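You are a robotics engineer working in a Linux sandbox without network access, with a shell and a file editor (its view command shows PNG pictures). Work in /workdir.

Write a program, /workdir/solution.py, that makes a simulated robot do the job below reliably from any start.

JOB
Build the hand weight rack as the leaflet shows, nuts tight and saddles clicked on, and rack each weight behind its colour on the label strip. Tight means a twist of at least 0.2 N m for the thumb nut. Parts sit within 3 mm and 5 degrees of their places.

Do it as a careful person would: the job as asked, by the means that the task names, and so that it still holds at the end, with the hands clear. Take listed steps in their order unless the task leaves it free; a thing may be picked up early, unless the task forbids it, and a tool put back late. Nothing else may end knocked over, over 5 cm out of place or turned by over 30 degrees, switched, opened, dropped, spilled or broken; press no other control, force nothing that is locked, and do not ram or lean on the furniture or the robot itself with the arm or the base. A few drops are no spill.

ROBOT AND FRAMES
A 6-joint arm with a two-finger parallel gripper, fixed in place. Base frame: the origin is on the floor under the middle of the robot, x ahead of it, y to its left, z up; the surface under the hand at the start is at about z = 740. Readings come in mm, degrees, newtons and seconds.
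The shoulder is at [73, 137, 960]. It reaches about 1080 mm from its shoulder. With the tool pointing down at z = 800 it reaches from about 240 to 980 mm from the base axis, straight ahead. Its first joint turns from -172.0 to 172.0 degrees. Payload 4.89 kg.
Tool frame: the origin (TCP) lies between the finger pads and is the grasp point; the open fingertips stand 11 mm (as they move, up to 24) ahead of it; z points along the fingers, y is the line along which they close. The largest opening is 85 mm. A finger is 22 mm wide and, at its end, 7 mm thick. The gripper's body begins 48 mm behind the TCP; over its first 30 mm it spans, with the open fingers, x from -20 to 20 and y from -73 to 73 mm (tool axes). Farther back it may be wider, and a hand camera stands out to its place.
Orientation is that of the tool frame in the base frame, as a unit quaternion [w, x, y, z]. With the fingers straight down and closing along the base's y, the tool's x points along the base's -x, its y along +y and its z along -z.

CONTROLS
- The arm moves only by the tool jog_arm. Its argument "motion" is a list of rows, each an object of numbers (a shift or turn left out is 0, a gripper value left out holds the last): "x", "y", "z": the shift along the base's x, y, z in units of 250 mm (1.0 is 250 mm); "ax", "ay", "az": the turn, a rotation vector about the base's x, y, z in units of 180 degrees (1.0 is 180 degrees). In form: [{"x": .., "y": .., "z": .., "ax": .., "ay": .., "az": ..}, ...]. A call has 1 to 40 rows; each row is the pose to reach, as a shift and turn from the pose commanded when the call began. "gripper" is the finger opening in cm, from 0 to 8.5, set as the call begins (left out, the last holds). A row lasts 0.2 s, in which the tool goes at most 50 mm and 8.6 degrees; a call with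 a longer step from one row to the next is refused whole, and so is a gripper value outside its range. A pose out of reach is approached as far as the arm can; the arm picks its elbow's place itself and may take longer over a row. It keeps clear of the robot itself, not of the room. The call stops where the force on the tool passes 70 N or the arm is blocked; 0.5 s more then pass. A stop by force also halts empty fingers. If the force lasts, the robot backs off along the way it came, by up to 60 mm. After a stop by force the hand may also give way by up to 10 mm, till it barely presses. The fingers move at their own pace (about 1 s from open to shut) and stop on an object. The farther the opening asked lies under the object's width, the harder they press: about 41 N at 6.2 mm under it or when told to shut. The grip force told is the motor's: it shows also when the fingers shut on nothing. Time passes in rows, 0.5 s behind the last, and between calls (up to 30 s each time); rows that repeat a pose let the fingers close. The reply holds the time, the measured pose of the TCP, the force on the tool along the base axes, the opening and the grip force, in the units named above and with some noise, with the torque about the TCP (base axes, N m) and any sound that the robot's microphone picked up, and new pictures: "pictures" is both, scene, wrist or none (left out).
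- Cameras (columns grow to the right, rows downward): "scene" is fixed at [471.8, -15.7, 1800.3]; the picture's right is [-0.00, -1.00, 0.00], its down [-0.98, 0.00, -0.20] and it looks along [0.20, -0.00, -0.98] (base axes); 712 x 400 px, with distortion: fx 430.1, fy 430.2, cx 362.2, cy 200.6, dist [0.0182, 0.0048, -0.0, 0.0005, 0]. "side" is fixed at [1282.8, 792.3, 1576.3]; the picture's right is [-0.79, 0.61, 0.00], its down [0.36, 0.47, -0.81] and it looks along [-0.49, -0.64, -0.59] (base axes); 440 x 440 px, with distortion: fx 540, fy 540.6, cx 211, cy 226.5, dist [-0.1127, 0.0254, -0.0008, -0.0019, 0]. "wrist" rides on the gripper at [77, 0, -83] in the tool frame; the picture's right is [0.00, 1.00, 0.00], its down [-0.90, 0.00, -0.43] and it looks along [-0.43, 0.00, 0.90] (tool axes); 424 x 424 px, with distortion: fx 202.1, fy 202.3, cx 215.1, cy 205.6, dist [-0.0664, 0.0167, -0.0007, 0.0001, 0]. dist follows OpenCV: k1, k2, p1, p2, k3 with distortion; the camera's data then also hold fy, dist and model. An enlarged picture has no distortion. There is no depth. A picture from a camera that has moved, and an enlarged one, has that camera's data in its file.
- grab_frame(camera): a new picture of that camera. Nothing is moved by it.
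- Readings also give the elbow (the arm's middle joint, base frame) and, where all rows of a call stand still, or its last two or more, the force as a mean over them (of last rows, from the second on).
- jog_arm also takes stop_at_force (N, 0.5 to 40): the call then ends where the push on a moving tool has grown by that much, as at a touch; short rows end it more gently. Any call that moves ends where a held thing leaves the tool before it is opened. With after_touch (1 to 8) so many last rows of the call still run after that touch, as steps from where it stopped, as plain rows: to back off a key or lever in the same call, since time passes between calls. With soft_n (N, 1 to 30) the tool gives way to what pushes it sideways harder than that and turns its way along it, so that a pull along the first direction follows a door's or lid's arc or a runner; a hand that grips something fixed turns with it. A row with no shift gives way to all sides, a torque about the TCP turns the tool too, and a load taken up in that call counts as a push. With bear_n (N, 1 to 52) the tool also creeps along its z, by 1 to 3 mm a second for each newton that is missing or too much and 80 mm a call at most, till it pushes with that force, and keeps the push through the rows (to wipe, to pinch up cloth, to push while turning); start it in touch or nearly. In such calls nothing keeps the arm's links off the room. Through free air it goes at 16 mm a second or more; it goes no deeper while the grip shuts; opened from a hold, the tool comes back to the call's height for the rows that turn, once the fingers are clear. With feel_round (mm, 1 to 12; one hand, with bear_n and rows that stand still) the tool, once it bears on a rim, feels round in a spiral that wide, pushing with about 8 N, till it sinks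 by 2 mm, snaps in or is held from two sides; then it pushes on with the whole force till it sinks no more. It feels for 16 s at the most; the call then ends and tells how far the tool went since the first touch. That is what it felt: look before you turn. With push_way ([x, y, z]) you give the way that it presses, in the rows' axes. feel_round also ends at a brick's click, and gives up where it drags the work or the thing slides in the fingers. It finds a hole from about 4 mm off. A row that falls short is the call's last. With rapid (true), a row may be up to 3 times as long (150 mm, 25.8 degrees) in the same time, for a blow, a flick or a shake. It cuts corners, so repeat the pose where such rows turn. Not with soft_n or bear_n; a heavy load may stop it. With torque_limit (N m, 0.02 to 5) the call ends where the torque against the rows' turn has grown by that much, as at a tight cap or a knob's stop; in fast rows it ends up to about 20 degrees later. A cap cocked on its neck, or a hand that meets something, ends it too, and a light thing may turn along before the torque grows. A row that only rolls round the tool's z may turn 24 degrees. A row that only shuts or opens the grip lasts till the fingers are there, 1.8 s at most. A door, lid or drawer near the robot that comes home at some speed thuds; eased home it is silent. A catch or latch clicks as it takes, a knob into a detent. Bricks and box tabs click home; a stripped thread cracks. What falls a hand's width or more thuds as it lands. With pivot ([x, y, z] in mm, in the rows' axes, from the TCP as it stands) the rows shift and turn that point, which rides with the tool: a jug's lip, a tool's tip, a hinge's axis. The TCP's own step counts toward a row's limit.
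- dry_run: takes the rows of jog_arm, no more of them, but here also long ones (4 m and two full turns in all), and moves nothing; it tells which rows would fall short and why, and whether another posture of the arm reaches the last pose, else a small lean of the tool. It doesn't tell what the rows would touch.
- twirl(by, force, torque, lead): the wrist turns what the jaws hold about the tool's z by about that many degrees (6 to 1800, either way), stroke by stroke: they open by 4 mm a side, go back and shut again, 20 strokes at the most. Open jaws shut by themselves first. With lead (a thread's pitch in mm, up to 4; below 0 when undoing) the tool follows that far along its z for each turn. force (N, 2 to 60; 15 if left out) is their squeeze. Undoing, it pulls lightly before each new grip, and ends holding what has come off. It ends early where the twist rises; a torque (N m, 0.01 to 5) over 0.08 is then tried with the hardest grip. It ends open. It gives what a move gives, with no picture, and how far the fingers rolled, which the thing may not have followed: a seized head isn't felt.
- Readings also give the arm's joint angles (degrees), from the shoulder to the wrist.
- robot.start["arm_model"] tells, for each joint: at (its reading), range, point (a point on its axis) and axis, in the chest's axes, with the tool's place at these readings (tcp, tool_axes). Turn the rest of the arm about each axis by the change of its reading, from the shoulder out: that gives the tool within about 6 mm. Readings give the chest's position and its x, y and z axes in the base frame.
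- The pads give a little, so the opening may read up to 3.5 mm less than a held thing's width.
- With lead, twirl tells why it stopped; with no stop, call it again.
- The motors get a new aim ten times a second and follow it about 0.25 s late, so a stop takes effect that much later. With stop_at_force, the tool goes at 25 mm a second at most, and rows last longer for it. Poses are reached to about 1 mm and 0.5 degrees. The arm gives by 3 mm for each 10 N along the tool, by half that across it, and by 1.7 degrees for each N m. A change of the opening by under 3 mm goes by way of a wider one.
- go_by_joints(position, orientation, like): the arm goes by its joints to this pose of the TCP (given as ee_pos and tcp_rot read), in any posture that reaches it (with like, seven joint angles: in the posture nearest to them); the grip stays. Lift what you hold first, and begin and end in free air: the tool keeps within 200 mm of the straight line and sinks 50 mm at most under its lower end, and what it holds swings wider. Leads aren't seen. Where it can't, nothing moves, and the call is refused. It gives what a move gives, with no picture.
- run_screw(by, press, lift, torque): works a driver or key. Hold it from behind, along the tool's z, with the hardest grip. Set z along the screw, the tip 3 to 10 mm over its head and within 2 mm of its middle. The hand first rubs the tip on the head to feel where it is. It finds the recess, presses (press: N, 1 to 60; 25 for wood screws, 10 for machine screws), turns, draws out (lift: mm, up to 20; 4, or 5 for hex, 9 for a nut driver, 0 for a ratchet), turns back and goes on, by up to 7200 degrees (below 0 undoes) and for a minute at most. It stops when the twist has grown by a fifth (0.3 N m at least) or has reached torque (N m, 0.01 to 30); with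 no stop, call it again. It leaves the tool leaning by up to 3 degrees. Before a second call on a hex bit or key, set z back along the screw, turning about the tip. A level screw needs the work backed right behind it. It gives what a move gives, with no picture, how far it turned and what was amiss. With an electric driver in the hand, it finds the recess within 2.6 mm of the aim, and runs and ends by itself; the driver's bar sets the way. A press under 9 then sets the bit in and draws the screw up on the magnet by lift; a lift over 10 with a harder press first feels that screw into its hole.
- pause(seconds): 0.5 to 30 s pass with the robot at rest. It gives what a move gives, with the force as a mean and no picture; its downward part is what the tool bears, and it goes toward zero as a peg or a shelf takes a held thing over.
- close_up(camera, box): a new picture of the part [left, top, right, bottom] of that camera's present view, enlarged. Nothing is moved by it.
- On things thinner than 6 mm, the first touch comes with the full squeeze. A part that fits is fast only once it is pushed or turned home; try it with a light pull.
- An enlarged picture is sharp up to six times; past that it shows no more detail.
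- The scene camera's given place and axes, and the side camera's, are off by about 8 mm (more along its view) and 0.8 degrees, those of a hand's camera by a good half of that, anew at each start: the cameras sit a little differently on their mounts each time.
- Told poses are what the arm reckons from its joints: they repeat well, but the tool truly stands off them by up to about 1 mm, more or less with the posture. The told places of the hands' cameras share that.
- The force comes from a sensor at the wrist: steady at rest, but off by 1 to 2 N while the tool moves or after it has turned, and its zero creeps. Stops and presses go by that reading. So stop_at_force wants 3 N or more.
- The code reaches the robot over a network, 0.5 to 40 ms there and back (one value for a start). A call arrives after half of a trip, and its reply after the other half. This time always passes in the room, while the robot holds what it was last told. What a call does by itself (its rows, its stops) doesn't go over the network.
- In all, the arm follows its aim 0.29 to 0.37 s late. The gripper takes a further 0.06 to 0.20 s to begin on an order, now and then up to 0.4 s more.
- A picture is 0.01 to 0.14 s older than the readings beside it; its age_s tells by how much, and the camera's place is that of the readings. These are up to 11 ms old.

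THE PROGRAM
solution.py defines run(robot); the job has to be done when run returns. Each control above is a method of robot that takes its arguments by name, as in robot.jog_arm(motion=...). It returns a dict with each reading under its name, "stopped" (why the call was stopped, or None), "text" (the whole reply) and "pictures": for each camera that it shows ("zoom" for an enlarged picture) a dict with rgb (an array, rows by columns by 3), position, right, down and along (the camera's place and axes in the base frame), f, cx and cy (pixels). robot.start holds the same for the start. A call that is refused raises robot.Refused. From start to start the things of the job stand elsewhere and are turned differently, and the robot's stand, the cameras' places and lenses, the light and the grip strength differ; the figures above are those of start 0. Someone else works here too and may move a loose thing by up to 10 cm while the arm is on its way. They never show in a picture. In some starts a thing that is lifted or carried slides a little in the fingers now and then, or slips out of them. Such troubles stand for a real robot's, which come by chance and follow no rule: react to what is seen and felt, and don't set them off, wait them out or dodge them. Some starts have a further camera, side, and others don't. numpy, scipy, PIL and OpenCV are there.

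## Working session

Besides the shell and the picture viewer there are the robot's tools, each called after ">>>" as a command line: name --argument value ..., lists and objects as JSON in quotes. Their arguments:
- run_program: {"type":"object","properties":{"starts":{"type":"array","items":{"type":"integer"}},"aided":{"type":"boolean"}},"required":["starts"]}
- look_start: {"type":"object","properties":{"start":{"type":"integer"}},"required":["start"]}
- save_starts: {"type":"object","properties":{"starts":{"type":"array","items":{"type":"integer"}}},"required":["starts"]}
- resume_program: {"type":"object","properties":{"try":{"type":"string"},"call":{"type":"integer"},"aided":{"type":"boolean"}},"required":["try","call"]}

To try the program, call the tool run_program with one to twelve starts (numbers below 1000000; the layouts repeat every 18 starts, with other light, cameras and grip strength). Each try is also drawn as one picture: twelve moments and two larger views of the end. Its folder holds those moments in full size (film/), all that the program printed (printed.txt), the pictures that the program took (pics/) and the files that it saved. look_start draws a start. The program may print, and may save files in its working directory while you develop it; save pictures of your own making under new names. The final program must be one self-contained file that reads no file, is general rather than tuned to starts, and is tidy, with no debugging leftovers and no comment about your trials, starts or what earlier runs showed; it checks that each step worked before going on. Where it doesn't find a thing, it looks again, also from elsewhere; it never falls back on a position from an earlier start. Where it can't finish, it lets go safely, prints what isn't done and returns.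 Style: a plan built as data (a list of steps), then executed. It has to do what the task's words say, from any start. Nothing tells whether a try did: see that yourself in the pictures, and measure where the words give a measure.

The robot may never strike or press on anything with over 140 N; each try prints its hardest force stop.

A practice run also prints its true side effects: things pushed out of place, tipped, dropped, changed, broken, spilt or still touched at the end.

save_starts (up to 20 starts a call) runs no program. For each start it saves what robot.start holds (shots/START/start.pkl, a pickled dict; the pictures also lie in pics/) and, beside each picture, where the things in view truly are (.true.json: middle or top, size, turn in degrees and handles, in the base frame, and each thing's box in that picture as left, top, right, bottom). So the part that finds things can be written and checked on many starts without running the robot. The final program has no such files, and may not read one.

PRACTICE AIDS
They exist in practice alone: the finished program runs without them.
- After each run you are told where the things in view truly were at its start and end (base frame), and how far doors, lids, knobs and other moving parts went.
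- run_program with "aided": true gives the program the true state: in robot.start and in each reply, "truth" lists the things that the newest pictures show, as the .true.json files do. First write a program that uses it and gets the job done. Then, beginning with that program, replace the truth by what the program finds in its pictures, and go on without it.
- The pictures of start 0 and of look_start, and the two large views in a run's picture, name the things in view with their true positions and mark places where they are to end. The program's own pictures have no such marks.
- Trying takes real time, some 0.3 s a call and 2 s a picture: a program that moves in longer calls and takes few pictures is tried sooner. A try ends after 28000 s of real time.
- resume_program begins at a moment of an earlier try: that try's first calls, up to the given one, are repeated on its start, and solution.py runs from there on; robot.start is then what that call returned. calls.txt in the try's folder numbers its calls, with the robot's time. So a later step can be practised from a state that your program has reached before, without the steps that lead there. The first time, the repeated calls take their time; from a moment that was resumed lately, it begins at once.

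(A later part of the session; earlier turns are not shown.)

```bash
cd /workdir && cat src/c_vision.py
```

```text
# ------------------------------------------------------------------ seeing

def tint(rgb, colour):
    """How strongly pixels show a colour, on a scale where a clear case is about 1."""
    red, green, blue = np.log(np.moveaxis(rgb, -1, 0) + 12)
    if colour in ("dark", "hole", "metal"):
        return (red + green + blue) * {"dark": -0.5, "hole": -1.0, "metal": 0.5}[colour]
    if colour in ("yellow", "grey"):
        return np.minimum(green - blue, 1.0) * (1.3 if colour == "yellow" else -1.3)
    if colour == "brass":
        return 1.3 * red - blue
    return 1.7 * (red - green) if colour == "pink" else 1.7 * (green - np.maximum(red, blue - 0.1))


class View:
    """An undistorted picture together with its camera."""

    def __init__(self, picture, correction=np.eye(4), gap=None):
        self.rgb = picture["rgb"].astype(np.float32)
        self.size = np.array(self.rgb.shape[1::-1])
        self.focal, self.centre = picture["f"], np.array([picture["cx"], picture["cy"]])
        self.told = pose(*picture["position"])
        axes = np.column_stack([picture["right"], picture["down"], picture["along"]])
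        self.told[:3, :3] = Rotation.from_matrix(axes).as_matrix()
        self.pose = self.told @ correction
        self.gap = gap
        self.hand = None if gap is None else self.told @ inverse(CAMERA_MOUNT)

    def project(self, points):
        local = (points - self.pose[:3, 3]) @ self.pose[:3, :3]
        return local[:, :2] / np.maximum(local[:, 2:], 1) * self.focal + self.centre, local[:, 2]

    def rays(self, pixels):
        return np.c_[(pixels - self.centre) / self.focal, np.ones(len(pixels))] @ self.pose[:3, :3].T

    def cast(self, rays, z):
        """Where rays from the camera meet the level plane at z."""
        return self.pose[:3, 3] + rays * ((z - self.pose[2, 3]) / rays[:, 2:])

    def shows(self, points, things=(), border=2):
        """Which points lie in the picture with neither the hand nor one of the things before them."""
        pixels, depth = self.project(points)
        seen = (depth > 10) & (pixels >= border).all(1) & (pixels <= self.size - 1 - border).all(1)
        screens = [(thing.pose, thing.shape.boxes) for thing in things]
        if self.hand is not None:
            screens.append((self.hand, hand_boxes(self.gap)[:-1] + [[-1], [1]]))
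        for where, boxes in screens:
            seen[seen] = ray_entry(self.pose[:3, 3], points[seen], where, boxes) > 0.995
        return seen

    def mask(self, colour, depth):
        """Per pixel, from 1 where it has the colour to -1 where it has not."""
        rgb = cv2.GaussianBlur(self.rgb, (0, 0), 0.8)
        if colour != "dark":
            return np.clip((tint(rgb, colour) - 0.62) / 0.15, -1, 1)
        light = rgb.max(2)
        width = int(90 * self.focal / depth) | 1
        ground = cv2.morphologyEx(cv2.blur(light, (5, 5)), cv2.MORPH_CLOSE, np.ones((width, width), np.uint8))
        dark = np.clip((0.63 - (light + 3) / (ground + 3)) / 0.1, -1, 1)
        return np.where(tint(rgb, "green") > 0.62, np.float32(-1), dark)


@dataclass
class Outline:
    """Samples along the edges of a model, as one view shows them."""
    points: np.ndarray          # in the part's own axes
    pixels: np.ndarray
    normals: np.ndarray         # outward, in the picture
    colours: np.ndarray

    def only(self, keep):
        return Outline(self.points[keep], self.pixels[keep], self.normals[keep], self.colours[keep])


def outline_of(view, shape, where, others=()):
    """The edges that a part at this pose would show among the other things."""
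    covered = np.zeros(view.size[::-1], np.uint8)
    columns = [(np.zeros((0, 3)), np.zeros((0, 2)), np.zeros((0, 2)), np.zeros(0, str), np.zeros(0, bool))]
    eye = apply(inverse(where), view.pose[:3, 3])
    for piece in shape.pieces:
        pixels, depth = view.project(apply(where, piece.points))
        sight = eye - piece.points.mean(0)
        crisp = piece.crisp or (np.inf if tilt_of(where) > 30 else 0)
        if depth.min() < 10 or not (piece.kind == SOLID or piece.kind * sight[2] > 0.4 * np.linalg.norm(sight)):
            continue
        first = cv2.convexHull(pixels.astype(np.float32), returnPoints=False)[:, 0]
        second = np.roll(first, -1)
        if piece.kind == SOLID:
            cv2.fillConvexPoly(covered, np.round(pixels[first]).astype(np.int32), 1)
        if not crisp:
            continue
        sides = pixels[second] - pixels[first]
        lengths = np.linalg.norm(sides, axis=1) + 1e-9
        ends = np.cumsum(lengths)
        along = np.arange(1.0, ends[-1], 4.0 if ends[-1] > 200 else 2.0)
        k = np.searchsorted(ends, along)
        share = (1 - (ends[k] - along) / lengths[k])[:, None]
        near, far = share * depth[first[k], None], (1 - share) * depth[second[k], None]
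        points = (piece.points[second[k]] * near + piece.points[first[k]] * far) / (near + far)
        samples = (points, pixels[first[k]] + share * sides[k], sides[k, ::-1] * [1, -1] / lengths[k, None],
                   np.full(len(k), piece.colour), np.full(len(k), piece.kind == SOLID))
        columns.append([column[points[:, 2] > piece.points[:, 2].max() - crisp] for column in samples])
    points, pixels, normals, colours, solid = (np.concatenate(column) for column in zip(*columns))
    beside = np.clip(np.round(pixels + 2.5 * normals), 0, view.size - 1).astype(int)
    world = apply(where, points)
    keep = ~(solid & (covered[beside[:, 1], beside[:, 0]] > 0))
    marks = points[~solid]
    sights = (eye - marks) / np.linalg.norm(eye - marks, axis=1, keepdims=True)
    keep[~solid] = np.all([shape.depth(marks + way * sights) < 0.1 for way in (4, 8, 12, 16)], axis=0)
    keep[keep] = view.shows(world[keep], others, border=4)
    for other in others:
        if other.shape.colour == shape.colour:
            rim = keep & solid
            keep[rim] = np.isinf(ray_entry(view.pose[:3, 3], world[rim], other.pose, other.shape.boxes))
    return Outline(points, pixels, normals, colours).only(keep)


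def edge_offsets(view, outline, reach):
    """How many pixels outward of each sample its edge lies in the picture; nan where there is none."""
    step = 0.5
    offsets = np.arange(-np.ceil(reach) - 4, np.ceil(reach) + 4.1, step)
    grid = outline.pixels[:, None] + offsets[None, :, None] * outline.normals[:, None]
    sideways = (outline.normals[:, ::-1] * [1, -1])[:, None]
    profile = sum(cv2.remap(view.rgb, (grid + k * sideways).astype(np.float32), None, cv2.INTER_LINEAR,
                            borderMode=cv2.BORDER_REPLICATE) for k in (-1.2, 0, 1.2)) / 3
    strength = np.linalg.norm(gaussian_filter1d(profile, 1 / step, axis=1, order=1), axis=2) / step
    for colour in np.unique(outline.colours):
        rows = outline.colours == colour
        if colour != "any":
            fall = -gaussian_filter1d(tint(profile[rows], colour), 1.5 / step, axis=1, order=1) / step
            strength[rows] *= np.clip(fall / 0.03, 0, 1)
    middle = strength[:, 1:-1]
    peak = (middle >= strength[:, :-2]) & (middle > strength[:, 2:]) & (middle > 2.0)
    nearness = np.exp(-(offsets[1:-1] / reach) ** 2) * (np.abs(offsets[1:-1]) <= reach)
    merit = peak * np.sqrt(middle) * nearness
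    rows, best = np.arange(len(merit)), merit.argmax(1)
    a, b, c = (strength[rows, best + k] for k in range(3))
    found = offsets[best + 1] + step * (c - a) / (2 * np.maximum(2 * b - a - c, 1e-6))
    return np.where(merit[rows, best] > 0, found, np.nan)


def matched_edges(view, shape, where, others, reach):
    """The outline with its pixels moved onto the picture's edges."""
    outline = outline_of(view, shape, where, others)
    if not len(outline.points):
        return outline
    offsets = edge_offsets(view, outline, reach)
    outline.pixels = outline.pixels + offsets[:, None] * outline.normals
    return outline.only(np.isfinite(offsets))


def edge_equations(view, camera, where, edges, scale):
    """Robustly weighted misfits of the edges, and their slopes by the part's and the camera's twist."""
    relative = inverse(camera) @ where
    local = apply(relative, edges.points)
    flat = local[:, :2] / local[:, 2:]
    misfit = ((flat * view.focal + view.centre - edges.pixels) * edges.normals).sum(1)
    slope = np.c_[edges.normals, -(flat * edges.normals).sum(1)] * view.focal / local[:, 2:]
    own = slope @ relative[:3, :3]
    weight = 1 / (scale * (1 + (misfit / (2 * scale)) ** 2))
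    return (misfit * weight, np.c_[own, np.cross(edges.points, own)] * weight[:, None],
            -np.c_[slope, np.cross(local, slope)] * weight[:, None])


def spread(x, y, z, roll, pitch, yaw, axes=np.eye(4)):
    """The stiffness that holds a pose which may be off by about so much along and about these axes."""
    turn = np.kron(np.eye(2), axes[:3, :3])
    return turn @ np.diag(np.r_[x, y, z, np.radians([roll, pitch, yaw])] ** -2) @ turn.T


def fit(views, shape, guess, others=(), reach=5.0, freedom=None, start=None):
    """The part near the guess whose outline lies best on the edges, looked for within reach mm.

    With no freedom given, the part may only slide and turn as on a level surface.
    """
    if freedom is None:
        freedom = spread(10, 10, 0.01, 0.003, 0.003, 10, inverse(guess))
    where = guess if start is None else start
    middle = apply(where, shape.middle)
    widest = [max(reach * view.focal / np.linalg.norm(middle - view.pose[:3, 3]), 3) for view in views]
    for windows in np.geomspace(widest, 2.5, 5):
        matches = [matched_edges(view, shape, where, others, window) for view, window in zip(views, windows)]
        if sum(len(edges.points) for edges in matches) < 12:
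            return Thing(shape, guess)
        for sharpness in (2, 3, 5):
            change = inverse(guess) @ where
            normal = freedom.copy()
            pull = freedom @ np.r_[change[:3, 3], Rotation.from_matrix(change[:3, :3]).as_rotvec()]
            for view, edges, window in zip(views, matches, windows):
                misfit, slopes, _ = edge_equations(view, view.pose, where, edges, window / sharpness)
                normal += slopes.T @ slopes
                pull += slopes.T @ misfit
            where = where @ twist(-np.linalg.solve(normal, pull))
    return Thing(shape, where, agreement(views, shape, where, others))


def confirmed(view, shape, where, others=(), colour=None, within=0.4):
    """For each sample of a part's outline, or of its edges of one colour: whether the picture has an edge there."""
    outline = outline_of(view, shape, where, others)
    if colour:
        outline = outline.only(outline.colours == colour)
    if not len(outline.points):
        return np.zeros(0, bool)
    depth = np.linalg.norm(apply(where, outline.points.mean(0)) - view.pose[:3, 3])
    tolerance = max(1.0, within * view.focal / depth)
    return np.abs(edge_offsets(view, outline, 3 * tolerance)) < tolerance


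def agreement(views, shape, where, others=(), colour=None):
    """The share of the outline that the pictures confirm."""
    samples = np.concatenate([confirmed(view, shape, where, others, colour) for view in views])
    return float(samples.mean()) if len(samples) >= 8 else 0.0


def calibrate(views, frame_pose, correction, reach):
    """The wrist camera's error of mounting and the frame's pose that explain all the views."""
    count = len(views)
    slips = np.zeros((count, 3))        # the arm's own small error at each view
    stiffness = np.r_[np.diag(spread(50, 50, 50, 0.001, 0.001, 10)), np.diag(spread(9, 9, 9, 1, 1, 1)),
                      np.full(3 * count, 0.05 ** -2)]
    for window in np.geomspace(reach, 2.5, 7):
        matches = []
        for view, slip in zip(views, slips):
            view.pose = view.told @ correction @ pose(*slip)
            matches.append(matched_edges(view, FRAME, frame_pose, (), window))
        for scale in (window / 2, window / 3, window / 5):
            normal, pull = np.diag(stiffness), stiffness * np.r_[np.zeros(12), slips.ravel()]
            for k, (view, edges) in enumerate(zip(views, matches)):
                camera = view.told @ correction @ pose(*slips[k])
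                misfit, by_frame, by_camera = edge_equations(view, camera, frame_pose, edges, scale)
                slopes = np.c_[by_frame, by_camera, np.zeros((len(misfit), 3 * count))]
                slopes[:, 12 + 3 * k:15 + 3 * k] = by_camera[:, :3]
                normal += slopes.T @ slopes
                pull += slopes.T @ misfit
            change = -np.linalg.solve(normal, pull)
            frame_pose, correction = frame_pose @ twist(change[:6]), correction @ twist(change[6:12])
            slips += change[12:].reshape(-1, 3)
    for view in views:
        view.pose = view.told @ correction
    return correction, frame_pose


def stencil(view, shape, colour, where, level, cell, half):
    """Weights that are positive on a part's silhouette, as cast on a level plane, and negative round it."""
    pieces = [piece for piece in shape.pieces if piece.colour == colour]
    inside = np.zeros((2 * half + 1, 2 * half + 1), np.uint8)
    centre = apply(where, shape.middle)[:2]
    for piece in pieces:
        spots = (view.cast(apply(where, piece.points) - view.pose[:3, 3], level)[:, :2] - centre) / cell + half
        cv2.fillConvexPoly(inside, cv2.convexHull(np.round(spots * 16).astype(np.int32)), 1, shift=4)
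    band = cv2.dilate(inside, np.ones((5, 5), np.uint8)) - inside
    core = cv2.erode(inside, cv2.getStructuringElement(cv2.MORPH_CROSS, (3, 3)))
    return (core / max(core.sum(), 1) - band / max(band.sum(), 1)).astype(np.float32) / 2


def search(view, shape, centre, radius, table, least=0.6):
    """Rough poses, best first, at which such a part may be standing on the table round the centre."""
    length = shape.size[0]
    cell = np.clip(length / 40, 1.5, 4.0)
    level = table + shape.middle[2]
    half, tile = int((0.6 * length + 35) / cell), int(max(150, length) / cell)
    count = int(np.ceil(2 * radius / cell))
    axis = (np.arange(count + 2 * half) - half) * cell - radius
    xs, ys = np.meshgrid(centre[0] + axis, centre[1] + axis)
    ground = np.c_[xs.ravel(), ys.ravel(), np.full(xs.size, level)]
    pixels = view.project(ground)[0].reshape(*xs.shape, 2).astype(np.float32)
    seen = view.shows(ground).reshape(xs.shape)
    maps = {colour: cv2.remap(view.mask(colour, view.pose[2, 3] - table), pixels, None, cv2.INTER_LINEAR) * seen
            for colour in shape.clues}
    turns = [pose(yaw=yaw) for yaw in np.arange(0, shape.symmetry, min(15, 1000 / length))]
    score, which = np.zeros((count, count)), np.zeros((count, count), int)
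    for row, column in product(range(0, count, tile), repeat=2):
        window = np.s_[row:row + tile + 2 * half, column:column + tile + 2 * half]
        if min((layer[window] > 0).sum() for layer in maps.values()) * cell ** 2 < 4 * length:
            continue
        x, y = xs[window].mean(), ys[window].mean()
        scores = np.array([np.mean([cv2.matchTemplate(
            layer[window], stencil(view, shape, colour, shifted(turn, x, y, table), level, cell, half), cv2.TM_CCORR)
            for colour, layer in maps.items()], axis=0) for turn in turns])
        score[row:row + tile, column:column + tile] = scores.max(0)
        which[row:row + tile, column:column + tile] = scores.argmax(0)
    xs, ys = xs[half:-half, half:-half], ys[half:-half, half:-half]
    found = []
    while score.max() > least and len(found) < 16:
        best = np.unravel_index(score.argmax(), score.shape)
        found.append(shifted(turns[which[best]], xs[best], ys[best], table))
        local = apply(inverse(found[-1]), np.dstack([xs, ys, np.full(xs.shape, level)])) - shape.middle
        score[(np.abs(local) < 0.8 * shape.size).all(2)] = 0
    return found



class Traces:
    """For a box of space: where several views show a part's colour that none of the known things accounts for."""

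    def __init__(self, views, shape, things, low, high):
        self.shape, self.low = shape, low
        self.cell = max(2.0, np.cbrt(np.prod(high - low) / 300000))
        counts = np.ceil((high - low) / self.cell).astype(int) + 1
        self.points = low + self.cell * np.indices(counts).reshape(3, -1).T
        votes = np.array([self.votes(view, things) for view in views])
        open_ = (votes > 0).any(0)
        for view, vote in zip(views, votes):
            vote[open_] *= view.shows(self.points[open_], things)
        for thing in things:
            open_[open_] = box_distance(self.points[open_], thing.pose, thing.shape.boxes) > -2
        self.field = np.where(open_, np.minimum(votes, 2 * votes).mean(0), -1).clip(-1).reshape(counts)

    def votes(self, view, things):
        colours = {self.shape.colour, *self.shape.clues}
        depth = np.linalg.norm(self.points.mean(0) - view.pose[:3, 3])
        mask = np.max([view.mask(colour, depth) for colour in colours], axis=0)
        bore = int(14 * view.focal / depth) | 1
        mask = cv2.morphologyEx(mask, cv2.MORPH_CLOSE, cv2.getStructuringElement(cv2.MORPH_ELLIPSE, (bore, bore)))
        known = np.zeros(mask.shape, np.uint8)
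        for thing in things:
            for piece in thing.shape.pieces:
                if piece.colour in colours | {"any"}:
                    pixels = view.project(apply(thing.pose, piece.points))[0].clip(-9000, 9000)
                    cv2.fillConvexPoly(known, cv2.convexHull(pixels.round().astype(np.int32)), 1)
        known = cv2.dilate(known, np.ones((3, 3), np.uint8), iterations=int(1 + view.focal / depth))
        mask = np.where(known, np.minimum(mask, 0), mask)
        return map_coordinates(mask, view.project(self.points)[0].T[::-1], order=1)

    def best_pose(self, random, count=1200):
        """The pose, turned any way, at which the part covers the most traces; those are then used up."""
        shape = self.shape
        seeds = self.points[self.field.ravel() > 0.3]
        if not len(seeds):
            return None
        probes = (random.random((4000, 3)) - 0.5) * (shape.size + 14)
        depth = shape.depth(probes + shape.middle)
        probes = np.vstack([probes[depth > 0.5][:150], probes[np.abs(depth + 5) < 2][:150]])
        weights = np.where(shape.depth(probes + shape.middle) > 0, 1, -0.5)
        starts, ends = random.choice(seeds, count), random.choice(seeds, (count, 30))
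        spans = np.linalg.norm(ends - starts[:, None], axis=2)
        ends = ends[np.arange(count), (spans * (spans < shape.size[0])).argmax(1)]
        x, y, z = (ends - starts + random.normal(size=(count, 3))).T
        middles = (starts + ends) / 2
        turns = Rotation.from_euler("ZYX", np.c_[np.arctan2(y, x), -np.arctan2(z, np.hypot(x, y)),
                                                 random.uniform(0, 2 * np.pi, count)]).as_matrix()
        scores = np.full(count, -np.inf)
        for step in np.geomspace(5, 0.4, 80):
            jolts = random.normal(size=(2, len(scores), 3)) * step * (random.random((2, len(scores), 3)) < 0.5)
            new_middles = middles + np.einsum("nij,nj->ni", turns, jolts[0] * np.sqrt(shape.size / 30))
            new_turns = turns @ Rotation.from_rotvec(jolts[1] * 3 / shape.size[[1, 0, 0]]).as_matrix()
            cells = (probes @ new_turns.transpose(0, 2, 1) + new_middles[:, None] - self.low) / self.cell
            new_scores = weights @ map_coordinates(self.field, cells.T, order=1, cval=-1)
            better = new_scores > scores
            middles[better], turns[better], scores[better] = new_middles[better], new_turns[better], new_scores[better]
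            keep = np.argsort(-scores)[:max(40, int(0.94 * len(scores)))]
            middles, turns, scores = middles[keep], turns[keep], scores[keep]
        where = pose(*(middles[0] - turns[0] @ shape.middle))
        where[:3, :3] = turns[0]
        local = apply(inverse(where), self.points) - shape.middle
        self.field.ravel()[(np.abs(local) < shape.size / 2 + 8).all(1)] = -1
        return where


def fit_tumbled(views, shape, rough, others):
    """The part at a rough pose of which it is not known what side is up, and whether it is the right way round."""
    def rolled(where, step):
        return [where @ pose(*shape.middle, roll=roll) @ pose(*-shape.middle) for roll in range(0, 360, step)]

    fits = [fit(views, shape, guess @ pose(yaw=yaw), others, 6, spread(5, 5, 5, 15, 15, 15))
            for guess in rolled(rough, 30) for yaw in {NUT: (0, 36), STRIP: (0, 180)}.get(shape, (0,))]
    part = max(fits, key=lambda each: each.match)
    if shape in WEIGHTS:
        part.pose = min(rolled(part.pose, 60), key=tilt_of)
    return part
```

```bash
cd /workdir && cat src/d_arm.py src/e_bench.py
```

```text
# ------------------------------------------------------------------ moving

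SHUT, WIDE = 0.0, 85.0
LEAST_SHIFT, LEAST_TURN = 1.1, 0.55     # what poses are reached to

# The arm's build: its plane's offset from the first axis, and the links from the forearm to the TCP.
ARM_OFFSET, WRIST_LINK, HAND_LENGTH = 134.0, 100.0, 242.0
FULL_STRETCH = 815.0            # upper arm and forearm


class Arm:
    """The robot's controls in terms of the hand's pose."""

    def __init__(self, robot):
        self.robot = robot
        self.lenses = robot.start["pictures"]
        self.axis = np.array(robot.start["arm_model"]["point"][0][:2])
        self.shoulder_height = robot.start["chest position"][2]
        self.correction = np.eye(4)     # of the wrist camera's told place
        self.drift = np.zeros(6)        # from the pose reading to the finer one that pictures give
        self.snapped = False
        self.note(robot.start)

    def note(self, reply):
        self.reading = reply
        self.gap = reply["finger_gap"]
        self.snapped |= any(line.startswith("heard") and "snap" in line for line in reply["text"].splitlines())
        w, x, y, z = reply["tcp_rot"]
        self.told = pose(*reply["ee_pos"])
        self.told[:3, :3] = Rotation.from_quat([x, y, z, w]).as_matrix() @ TOOL_TO_HAND[:3, :3]
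        self.pose = shifted(self.told, *self.drift[:3])
        self.pose[:3, :3] = twist(self.drift)[:3, :3] @ self.told[:3, :3]
        return reply

    def plane(self, where):
        """The bearing of the arm's plane for this pose of the hand, and the wrist's place in that plane."""
        x, y, z = apply(where, (0, 0, HAND_LENGTH)) - np.r_[self.axis, self.shoulder_height]
        out = np.sqrt(max(x * x + y * y - ARM_OFFSET ** 2, 1))
        return np.degrees(np.arctan2(y, x) - np.arctan2(ARM_OFFSET, out)), np.array([out, z])

    def roll(self, where):
        """The hand's yaw as the last joint has it."""
        return wrap(yaw_of(where) - self.plane(where)[0])

    def stretch(self, where):
        """The distance that upper arm and forearm have to span."""
        bearing, wrist = self.plane(where)
        back, _, up = pose(yaw=-bearing)[:3, :3] @ where[:3, 2]
        return np.linalg.norm(wrist - WRIST_LINK * np.array([up, -back]) / np.hypot(up, back))

    def reachable(self, where):
        """The pose, drawn in toward the robot as far as the arm's length calls for."""
        inward = self.axis - where[:2, 3]
        while self.stretch(where) > FULL_STRETCH - 3:
            where = shifted(where, *(2 * inward / np.linalg.norm(inward)))
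        return where

    def path(self, target, stride=45.0):
        """Poses from here to the target, turning the way round that the wrist allows."""
        yaws = [self.plane(each)[0] + self.roll(each) for each in (self.pose, target)]
        leans = [pose(yaw=-yaw) @ each for yaw, each in zip(yaws, (self.pose, target))]
        lean = np.radians(turn_between(*leans))
        count = int(1 + max(distance(self.pose, target) / stride,
                            (abs(yaws[1] - yaws[0]) + angle_between(*leans)) / 8))
        poses = []
        for share in np.arange(1, count + 1) / count:
            step = pose(yaw=yaws[0] + share * (yaws[1] - yaws[0])) @ twist(np.r_[0, 0, 0, share * lean]) @ leans[0]
            step[:3, 3] = self.pose[:3, 3] + share * (target[:3, 3] - self.pose[:3, 3])
            poses.append(step)
        return poses

    def jog(self, poses, **options):
        rows = [np.r_[(each[:3, 3] - self.pose[:3, 3]) / 250, turn_between(self.pose, each) / 180] for each in poses]
        motion = [dict(zip(("x", "y", "z", "ax", "ay", "az"), row.tolist())) for row in rows]
        return self.note(self.robot.jog_arm(motion=motion, **options))

    def is_at(self, target, within, degrees):
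        return distance(self.pose, target) < within and angle_between(self.pose, target) < degrees

    def move(self, target, stride=45.0):
        """Goes to the target through free air."""
        target = self.reachable(target)
        for _ in range(4):
            if self.jog((self.path(target, stride) + [target])[:21])["stopped"]:
                raise Trouble(f"a move was stopped ({self.reading['stopped']})")
            if self.is_at(target, 3, 2):
                return
        raise Trouble("the arm fell short of its aim")

    def settle(self, target):
        """Goes to the target and then takes out what it fell short by, where that is more than its least step."""
        self.move(target)
        for _ in range(2):
            shift, turn = target[:3, 3] - self.pose[:3, 3], turn_between(self.pose, target)
            shift, turn = np.round(shift / LEAST_SHIFT) * LEAST_SHIFT, np.round(turn / LEAST_TURN) * LEAST_TURN
            if not (shift[:2].any() or turn.any()):
                return
            aim = shifted(self.pose, *shift)
            aim[:3, :3] = Rotation.from_rotvec(turn, degrees=True).as_matrix() @ aim[:3, :3]
            self.move(aim)

    def feel(self, target, force, stride=4.0):
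        """Goes slowly toward the target; tells whether a touch ended the move."""
        stride = max(stride, distance(self.pose, target) / 36)
        return bool(self.jog(self.path(target, stride) + [target], stop_at_force=force)["stopped"])

    def grip(self, gap):
        self.jog([self.pose], gripper=float(np.clip(gap, SHUT, WIDE)) / 10)

    def push(self):
        """The upward force on the hand at rest."""
        return self.note(self.robot.pause(seconds=0.5))["contact_force"][2]

    def look(self, points=None, margin=12.0, camera="wrist"):
        """A view of the points, enlarged as far as they allow, or else all that the camera sees."""
        lens = self.lenses[camera]
        height, width = lens["rgb"].shape[:2]
        box = [0, 0, width, height]
        if points is not None:
            local = apply(inverse(self.pose @ CAMERA_MOUNT @ self.correction), points)
            depth = np.maximum(local[:, 2:], 20)
            flat = np.clip(local[:, :2] / depth, -1.2, 1.2)
            square = (flat ** 2).sum(1, keepdims=True)
            pixels = flat * (1 + lens["dist"][0] * square + lens["dist"][1] * square ** 2) * lens["f"]
            pixels = np.clip(pixels + [lens["cx"], lens["cy"]], 0, [width, height])
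            half = np.clip(np.ptp(pixels, axis=0).max() / 2 + margin * lens["f"] / depth.mean(),
                           height / 12, height / 2)
            centre = np.clip((pixels.min(0) + pixels.max(0)) / 2, half, [width - half, height - half])
            box = np.r_[centre - half, centre + half].round().astype(int).tolist()
        picture = self.robot.close_up(camera=camera, box=box)["pictures"]["zoom"]
        if camera != "wrist":
            return View(picture)
        view = View(picture, self.correction, self.gap)
        self.pose = view.hand.copy()
        self.drift[:3] = self.pose[:3, 3] - self.told[:3, 3]
        self.drift[3:] += 0.3 * (np.radians(turn_between(self.told, self.pose)) - self.drift[3:])
        return view


# ------------------------------------------------------------------ what lies where

TABLE_HEIGHT = 740.0            # roughly; the calibration measures it
SEEN = 0.55                     # the match from which a part counts as seen

# Hand poses over the frame, in axes whose y points away from the robot.
CALIBRATION_POSES = [pose(0, 20, 270, 90), pose(-80, 0, 190, 90, roll=-22), pose(80, 0, 190, 90, roll=22),
                     pose(0, -90, 200, 90, -22), pose(90, 0, 140, 180), pose(-110, 0, 230, 180),
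                     pose(-90, 0, 140, 0), pose(110, 0, 230, 0)]

# Spots of the table to look over, in the same axes.
SURVEY_SPOTS = [(0, -170), (330, -190), (330, 30), (-350, -170), (-370, 60),
                (0, -320), (0, 20), (560, -80), (-580, -80), (330, -380), (-350, -380)]

# Places of the camera round a point that is looked at from all sides; x points away from the robot.
ROUND_VIEWS = [(-220, 0, 320), (0, 220, 320), (170, 0, 320), (0, -220, 320)]


class Bench:
    """Keeps track of the frame, the parts built on to it and the loose ones."""

    def __init__(self, arm, shapes):
        self.arm = arm
        self.shapes = shapes    # one entry for each part of the kit
        self.table = TABLE_HEIGHT
        self.frame = None
        self.leaflet = None
        self.built = {}         # for each finished step its part, posed in the frame's axes
        self.loose = []
        self.held = None        # a part posed in the hand's axes
        self.spots = []         # where parts have been seen lying
        self.random = np.random.default_rng(0)

    @property
    def facing(self):
        """The frame's pose, turned so that y points away from the robot."""
        away = self.frame[:2, 1] @ (self.frame[:2, 3] - self.arm.axis)
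        return self.frame if away > 0 else self.frame @ pose(yaw=180)

    def parts(self, without=None):
        """The parts on the table and on the frame."""
        built = [Thing(part.shape, self.frame @ part.pose) for part in self.built.values() if part is not without]
        return built + [part for part in self.loose if part is not without]

    def things(self, without=None):
        return [Thing(FRAME, self.frame), *self.parts(without), self.leaflet]

    def in_hand(self):
        return [Thing(self.held.shape, self.arm.pose @ self.held.pose)] if self.held else []

    def clearance(self, points, without=None, enough=20.0):
        """How far the points keep from all that stands on the table."""
        room = enough
        for thing in self.things(without):
            corners = apply(thing.pose, thing.shape.cloud)
            near = ((points > corners.min(0) - enough) & (points < corners.max(0) + enough)).all(1)
            room = box_distance(points[near], thing.pose, thing.shape.boxes).min(initial=room)
        return room

    def rise(self, height=190.0):
        if self.arm.pose[2, 3] < self.table + height - 3:
            self.arm.move(at_height(self.arm.pose, self.table + height))

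    def look_over(self, point, height=340.0):
        """A wide view of the table round a point, leaning out to it where it is far."""
        offset = point[:2] - self.arm.axis
        far = np.linalg.norm(offset)
        near = np.clip(far, 330, 790)
        x, y = self.arm.axis + offset * near / far
        lean = np.degrees(np.arctan2(near - far, height))
        self.rise()
        self.arm.move(pose(x, y, self.table + height, np.degrees(np.arctan2(offset[1], offset[0])), lean))
        return self.arm.look(apply(self.arm.pose, block((-115, 5), (-55, 55), (-17,))), 0)

    def look_round(self, point, points=None):
        """Views of a point from four sides: enlarged on the points, or else wide."""
        arm = self.arm
        offset = point[:2] - arm.axis
        centre = pose(*point, np.degrees(np.arctan2(offset[1], offset[0])))
        self.rise()
        views = []
        for eye in apply(centre, ROUND_VIEWS):
            far = np.linalg.norm(eye[:2] - arm.axis)
            eye[:2] = arm.axis + (eye[:2] - arm.axis) * np.clip(far, 280, 720) / far
            x, y, z = apply(inverse(centre), eye)
            roll, pitch = np.degrees([-np.arctan2(y, z), np.arctan2(x, np.hypot(y, z))])
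            hand = centre @ pose(x, y, z, roll=roll) @ pose(pitch=pitch + 13) @ pose(*-CAMERA_MOUNT[:3, 3])
            while self.clearance(apply(hand, hand_cloud(WIDE)), enough=50) < 50:
                hand = hand @ pose(z=10)
            arm.move(hand)
            views.append(arm.look(points, 30))
        return views

    def find_frame(self):
        """Finds the frame roughly: with the scene camera, or else with the hand's from several places."""
        ahead = np.r_[self.arm.axis + [550, 0], 0]
        for bearing in (None, 0, -40, 40, -80, 80):
            views = [(self.arm.look(camera="scene"), ahead, 700)]
            if bearing is not None:
                spot = apply(pose(*self.arm.axis, yaw=bearing), [650, 0, 0])
                views.append((self.look_over(spot, 420), spot, 400))
            for view, centre, radius in views:
                for guess in search(view, FRAME, centre, radius, self.table, least=0.5)[:1]:
                    if self.spot_frame(guess[:3, 3]):
                        return
        raise Trouble("the frame is nowhere to be seen")

    def spot_frame(self, point):
        view = self.look_over(point, 400)
        for guess in search(view, FRAME, point, 150, self.table, least=0.5):
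            self.frame = fit([view], FRAME, guess, reach=12).pose
            return True
        return False

    def calibrate_camera(self):
        """Finds how the wrist camera sits, and with that the frame's pose and the table's height."""
        for _ in range(3):
            self.find_frame()
            wide, close = [], []
            facing = self.facing
            for station in CALIBRATION_POSES:
                self.arm.move(facing @ station)
                wide.append(self.arm.look())
                corners = [apply(facing, block((x,), (y - 35, y + 35), (20, 70)))
                           for x, y in product((-SIDE_X, SIDE_X), (-50, 50))]
                corners = [corner for corner in corners if wide[-1].shows(corner).all()]
                close += [self.arm.look(corner, 18) for corner in corners[:1] + corners[1:][-1:]]
            results = []
            for turn in (0, 180):
                correction, frame = calibrate(wide, facing @ pose(yaw=turn), np.eye(4), 14)
                correction, frame = calibrate(close, frame, correction, 8)
                matches = [agreement([view], FRAME, frame) for view in close]
                results.append((np.percentile(matches, 25), correction, frame))
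            match, correction, frame = max(results, key=lambda result: result[0])
            if match > SEEN:
                self.arm.correction, self.frame, self.table = correction, frame, frame[2, 3]
                for view in wide:
                    view.pose = view.told @ correction
                return self.find_leaflet(wide)
        raise Trouble("the pictures of the frame do not agree")

    def find_leaflet(self, views):
        """Finds the leaflet, which the hand has to keep clear of."""
        def best(guesses):
            fits = [fit(views, LEAFLET, guess, [Thing(FRAME, self.frame)], 30) for guess in guesses]
            return max(fits, key=lambda each: each.match)

        for _ in range(2):
            foot = best(self.facing @ pose(x, y, 0, yaw) @ LEAFLET_LEAN
                        for x, y, yaw in product((-40, 40), range(120, 230, 25), (-12, 0, 12)))
            self.leaflet = best(foot.pose @ pose(x) for x in range(-150, 151, 15))
            if self.leaflet.match > 0.7:
                return
            views = views + self.look_round(apply(self.facing, (0, 80, 60)))

    def measure_frame(self):
        """Measures the frame finely, and finds it anew if it has been moved."""
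        before = self.frame
        for _ in range(3):
            seen = fit(self.look_at_ends(), FRAME, self.frame, self.parts(), 6)
            if seen.match > SEEN - 0.1:
                self.frame = seen.pose
                return
            self.find_frame()
            if angle_between(before, self.frame) > 90:
                self.frame = self.frame @ pose(yaw=180)
        raise Trouble("the frame cannot be measured")

    def look_at_ends(self):
        facing = self.facing
        yaw = 0 if abs(wrap(yaw_of(self.arm.pose) - yaw_of(facing))) < 90 else 180
        stations = [facing @ pose(x, 0, 190, yaw) @ pose(70) for x in (-SIDE_X, SIDE_X)]
        self.rise()
        views = []
        for station in sorted(stations, key=lambda station: distance(station, self.arm.pose)):
            self.arm.move(station)
            x = np.sign(apply(inverse(self.frame), station[:3, 3])[0]) * SIDE_X
            views.append(self.arm.look(apply(self.frame, block((x,), (-85, 85), (BEAM_TOP,))), 6))
        return views

    def check_rack(self):
        """Makes sure that what the camera sees of the rack still stands where it stood."""
        view, things = self.arm.look(), self.things() + self.in_hand()
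        samples = np.concatenate([confirmed(view, thing.shape, thing.pose, set(things) - {thing}, within=1.5)
                                  for thing in things[:1 + len(self.built)]])
        print('RACKCHECK', len(samples), '%.2f' % samples.mean())
        if len(samples) > 40 and samples.mean() < 0.3:
            raise Trouble("the rack is not where it was")

    def examine(self, shape, guess, others, reach=6.0, freedom=None, changes=()):
        """The part at about this pose, or failing that at one of its changes, measured in enlarged pictures."""
        view = self.arm.look(apply(guess, shape.points))
        thing = fit([view], shape, guess, others, reach, freedom)
        starts = [guess @ change for change in changes if thing.match < 0.75]
        if shape is NUT and thing.match < 0.9:
            starts += [thing.pose @ pose(yaw=turn) for turn in (-24, 24)]
        thing = max([thing] + [fit([view], shape, start, others, reach, freedom) for start in starts],
                    key=lambda each: each.match)
        if shape is NUT:
            thing.match = min(thing.match, agreement([view], NUT, thing.pose, others, "brass"))
        details = [apply(thing.pose, block((x - 5, x + 5), (-5, 5), (15,))) for x in shape.details]
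        details = [detail for detail in details if view.shows(detail, others).all()]
        if thing.match > SEEN and len(details) > 1:
            views = [self.arm.look(details[k], 22) for k in sorted({0, len(details) // 2, len(details) - 1})]
            thing = fit(views, shape, guess, others, 2, freedom, thing.pose)
        return thing

    def missing(self):
        known = [part.shape for part in self.parts() + self.in_hand()]
        return [shape for shape in dict.fromkeys(self.shapes) if known.count(shape) < self.shapes.count(shape)]

    def survey(self, near=None):
        """Looks over the table, spot by spot and ever more thoroughly, until it knows where every part is."""
        spots = [apply(self.facing, (x, y, 0)) for x, y in SURVEY_SPOTS]
        looks = list(product((self.scan, self.hunt), spots))[:-4]
        if near is not None:
            looks.sort(key=lambda look: (look[0] == self.hunt, np.linalg.norm(look[1] - near)))
            looks = [(self.scan, near), (self.hunt, near)] + looks
        for look, spot in looks:
            look(np.r_[spot[:2], self.table])
            if not self.missing():
                return

    def scan(self, spot):
        """Forgets the parts round the spot that are gone, and takes note of new ones that stand upright."""
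        view = self.look_over(spot)

        def in_sight(part):
            return view.shows(apply(part.pose, part.shape.cloud), self.things(part)).mean()

        for part in list(self.loose):
            if in_sight(part) > 0.9 and fit([view], part.shape, part.pose, self.things(part), 3).match < 0.5:
                self.loose.remove(part)
        for shape in self.missing():
            for guess in search(view, shape, spot, 300, self.table):
                middle = apply(guess, [shape.middle])
                if any(box_distance(middle, thing.pose, thing.shape.boxes)[0] < 4 for thing in self.things()):
                    continue
                rough = fit([view], shape, guess, self.things())
                if rough.match > 0.4 and in_sight(rough) > 0.75:
                    part = self.examine(shape, rough.pose, self.things(), 4)
                    if part.match > 0.72:
                        self.loose.append(part)
                        self.spots.append(part.pose[:2, 3])

    def hunt(self, spot):
        """Looks round the spot for parts that have fallen over or on to the rack."""
        views = self.look_round(spot)
        for shape in self.missing():
            traces = Traces(views, shape, self.things(), spot - [260, 260, 0], spot + [260, 260, 150])
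            for _ in range(3):
                rough = traces.best_pose(self.random)
                part = None if rough is None else self.identify(shape, rough)
                if part:
                    self.loose.append(part)
                    break

    def identify(self, shape, rough):
        """The part near this pose, however it lies, or None if there is no such part."""
        points = apply(rough, shape.points)
        views = self.look_round(points.mean(0), points)
        low = np.maximum(points.min(0) - 25, [-np.inf, -np.inf, self.table])
        rough = Traces(views, shape, self.things(), low, points.max(0) + 25).best_pose(self.random)
        if rough is None:
            return None
        part = fit_tumbled(views, shape, rough, self.things())
        part.pose = shape.settled(part.pose, self.table)
        print('IDENT', shape.name, [v.n for v in views], '%.2f' % part.match, part.middle, 'up', part.pose[2, :3])
        return part if part.match > SEEN - 0.05 else None

    def free_places(self, part, rest, near):
        """Poses at which the part can be laid on the table, clear of all else and within easy reach."""
        def lying(spot, turn):
            return pose(*spot, self.table, yaw_of(self.facing) + turn) @ part.shape.resting(*rest)

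        def room(place):
            return self.clearance(apply(place, part.shape.cloud), part, 70)

        def merit(spot):
            reach = np.linalg.norm(spot - self.arm.axis)
            way = np.linalg.norm(spot - near[:2, 3])
            return room(lying(spot, 0)) - max(0, reach - 800, 400 - reach) - way / 10

        spot = max(self.spots, key=merit)
        places = [lying(spot, turn) for turn in range(0, 360, 30)]
        return [place for place in places if room(place) >= min(20, room(places[0]) - 1)]
```

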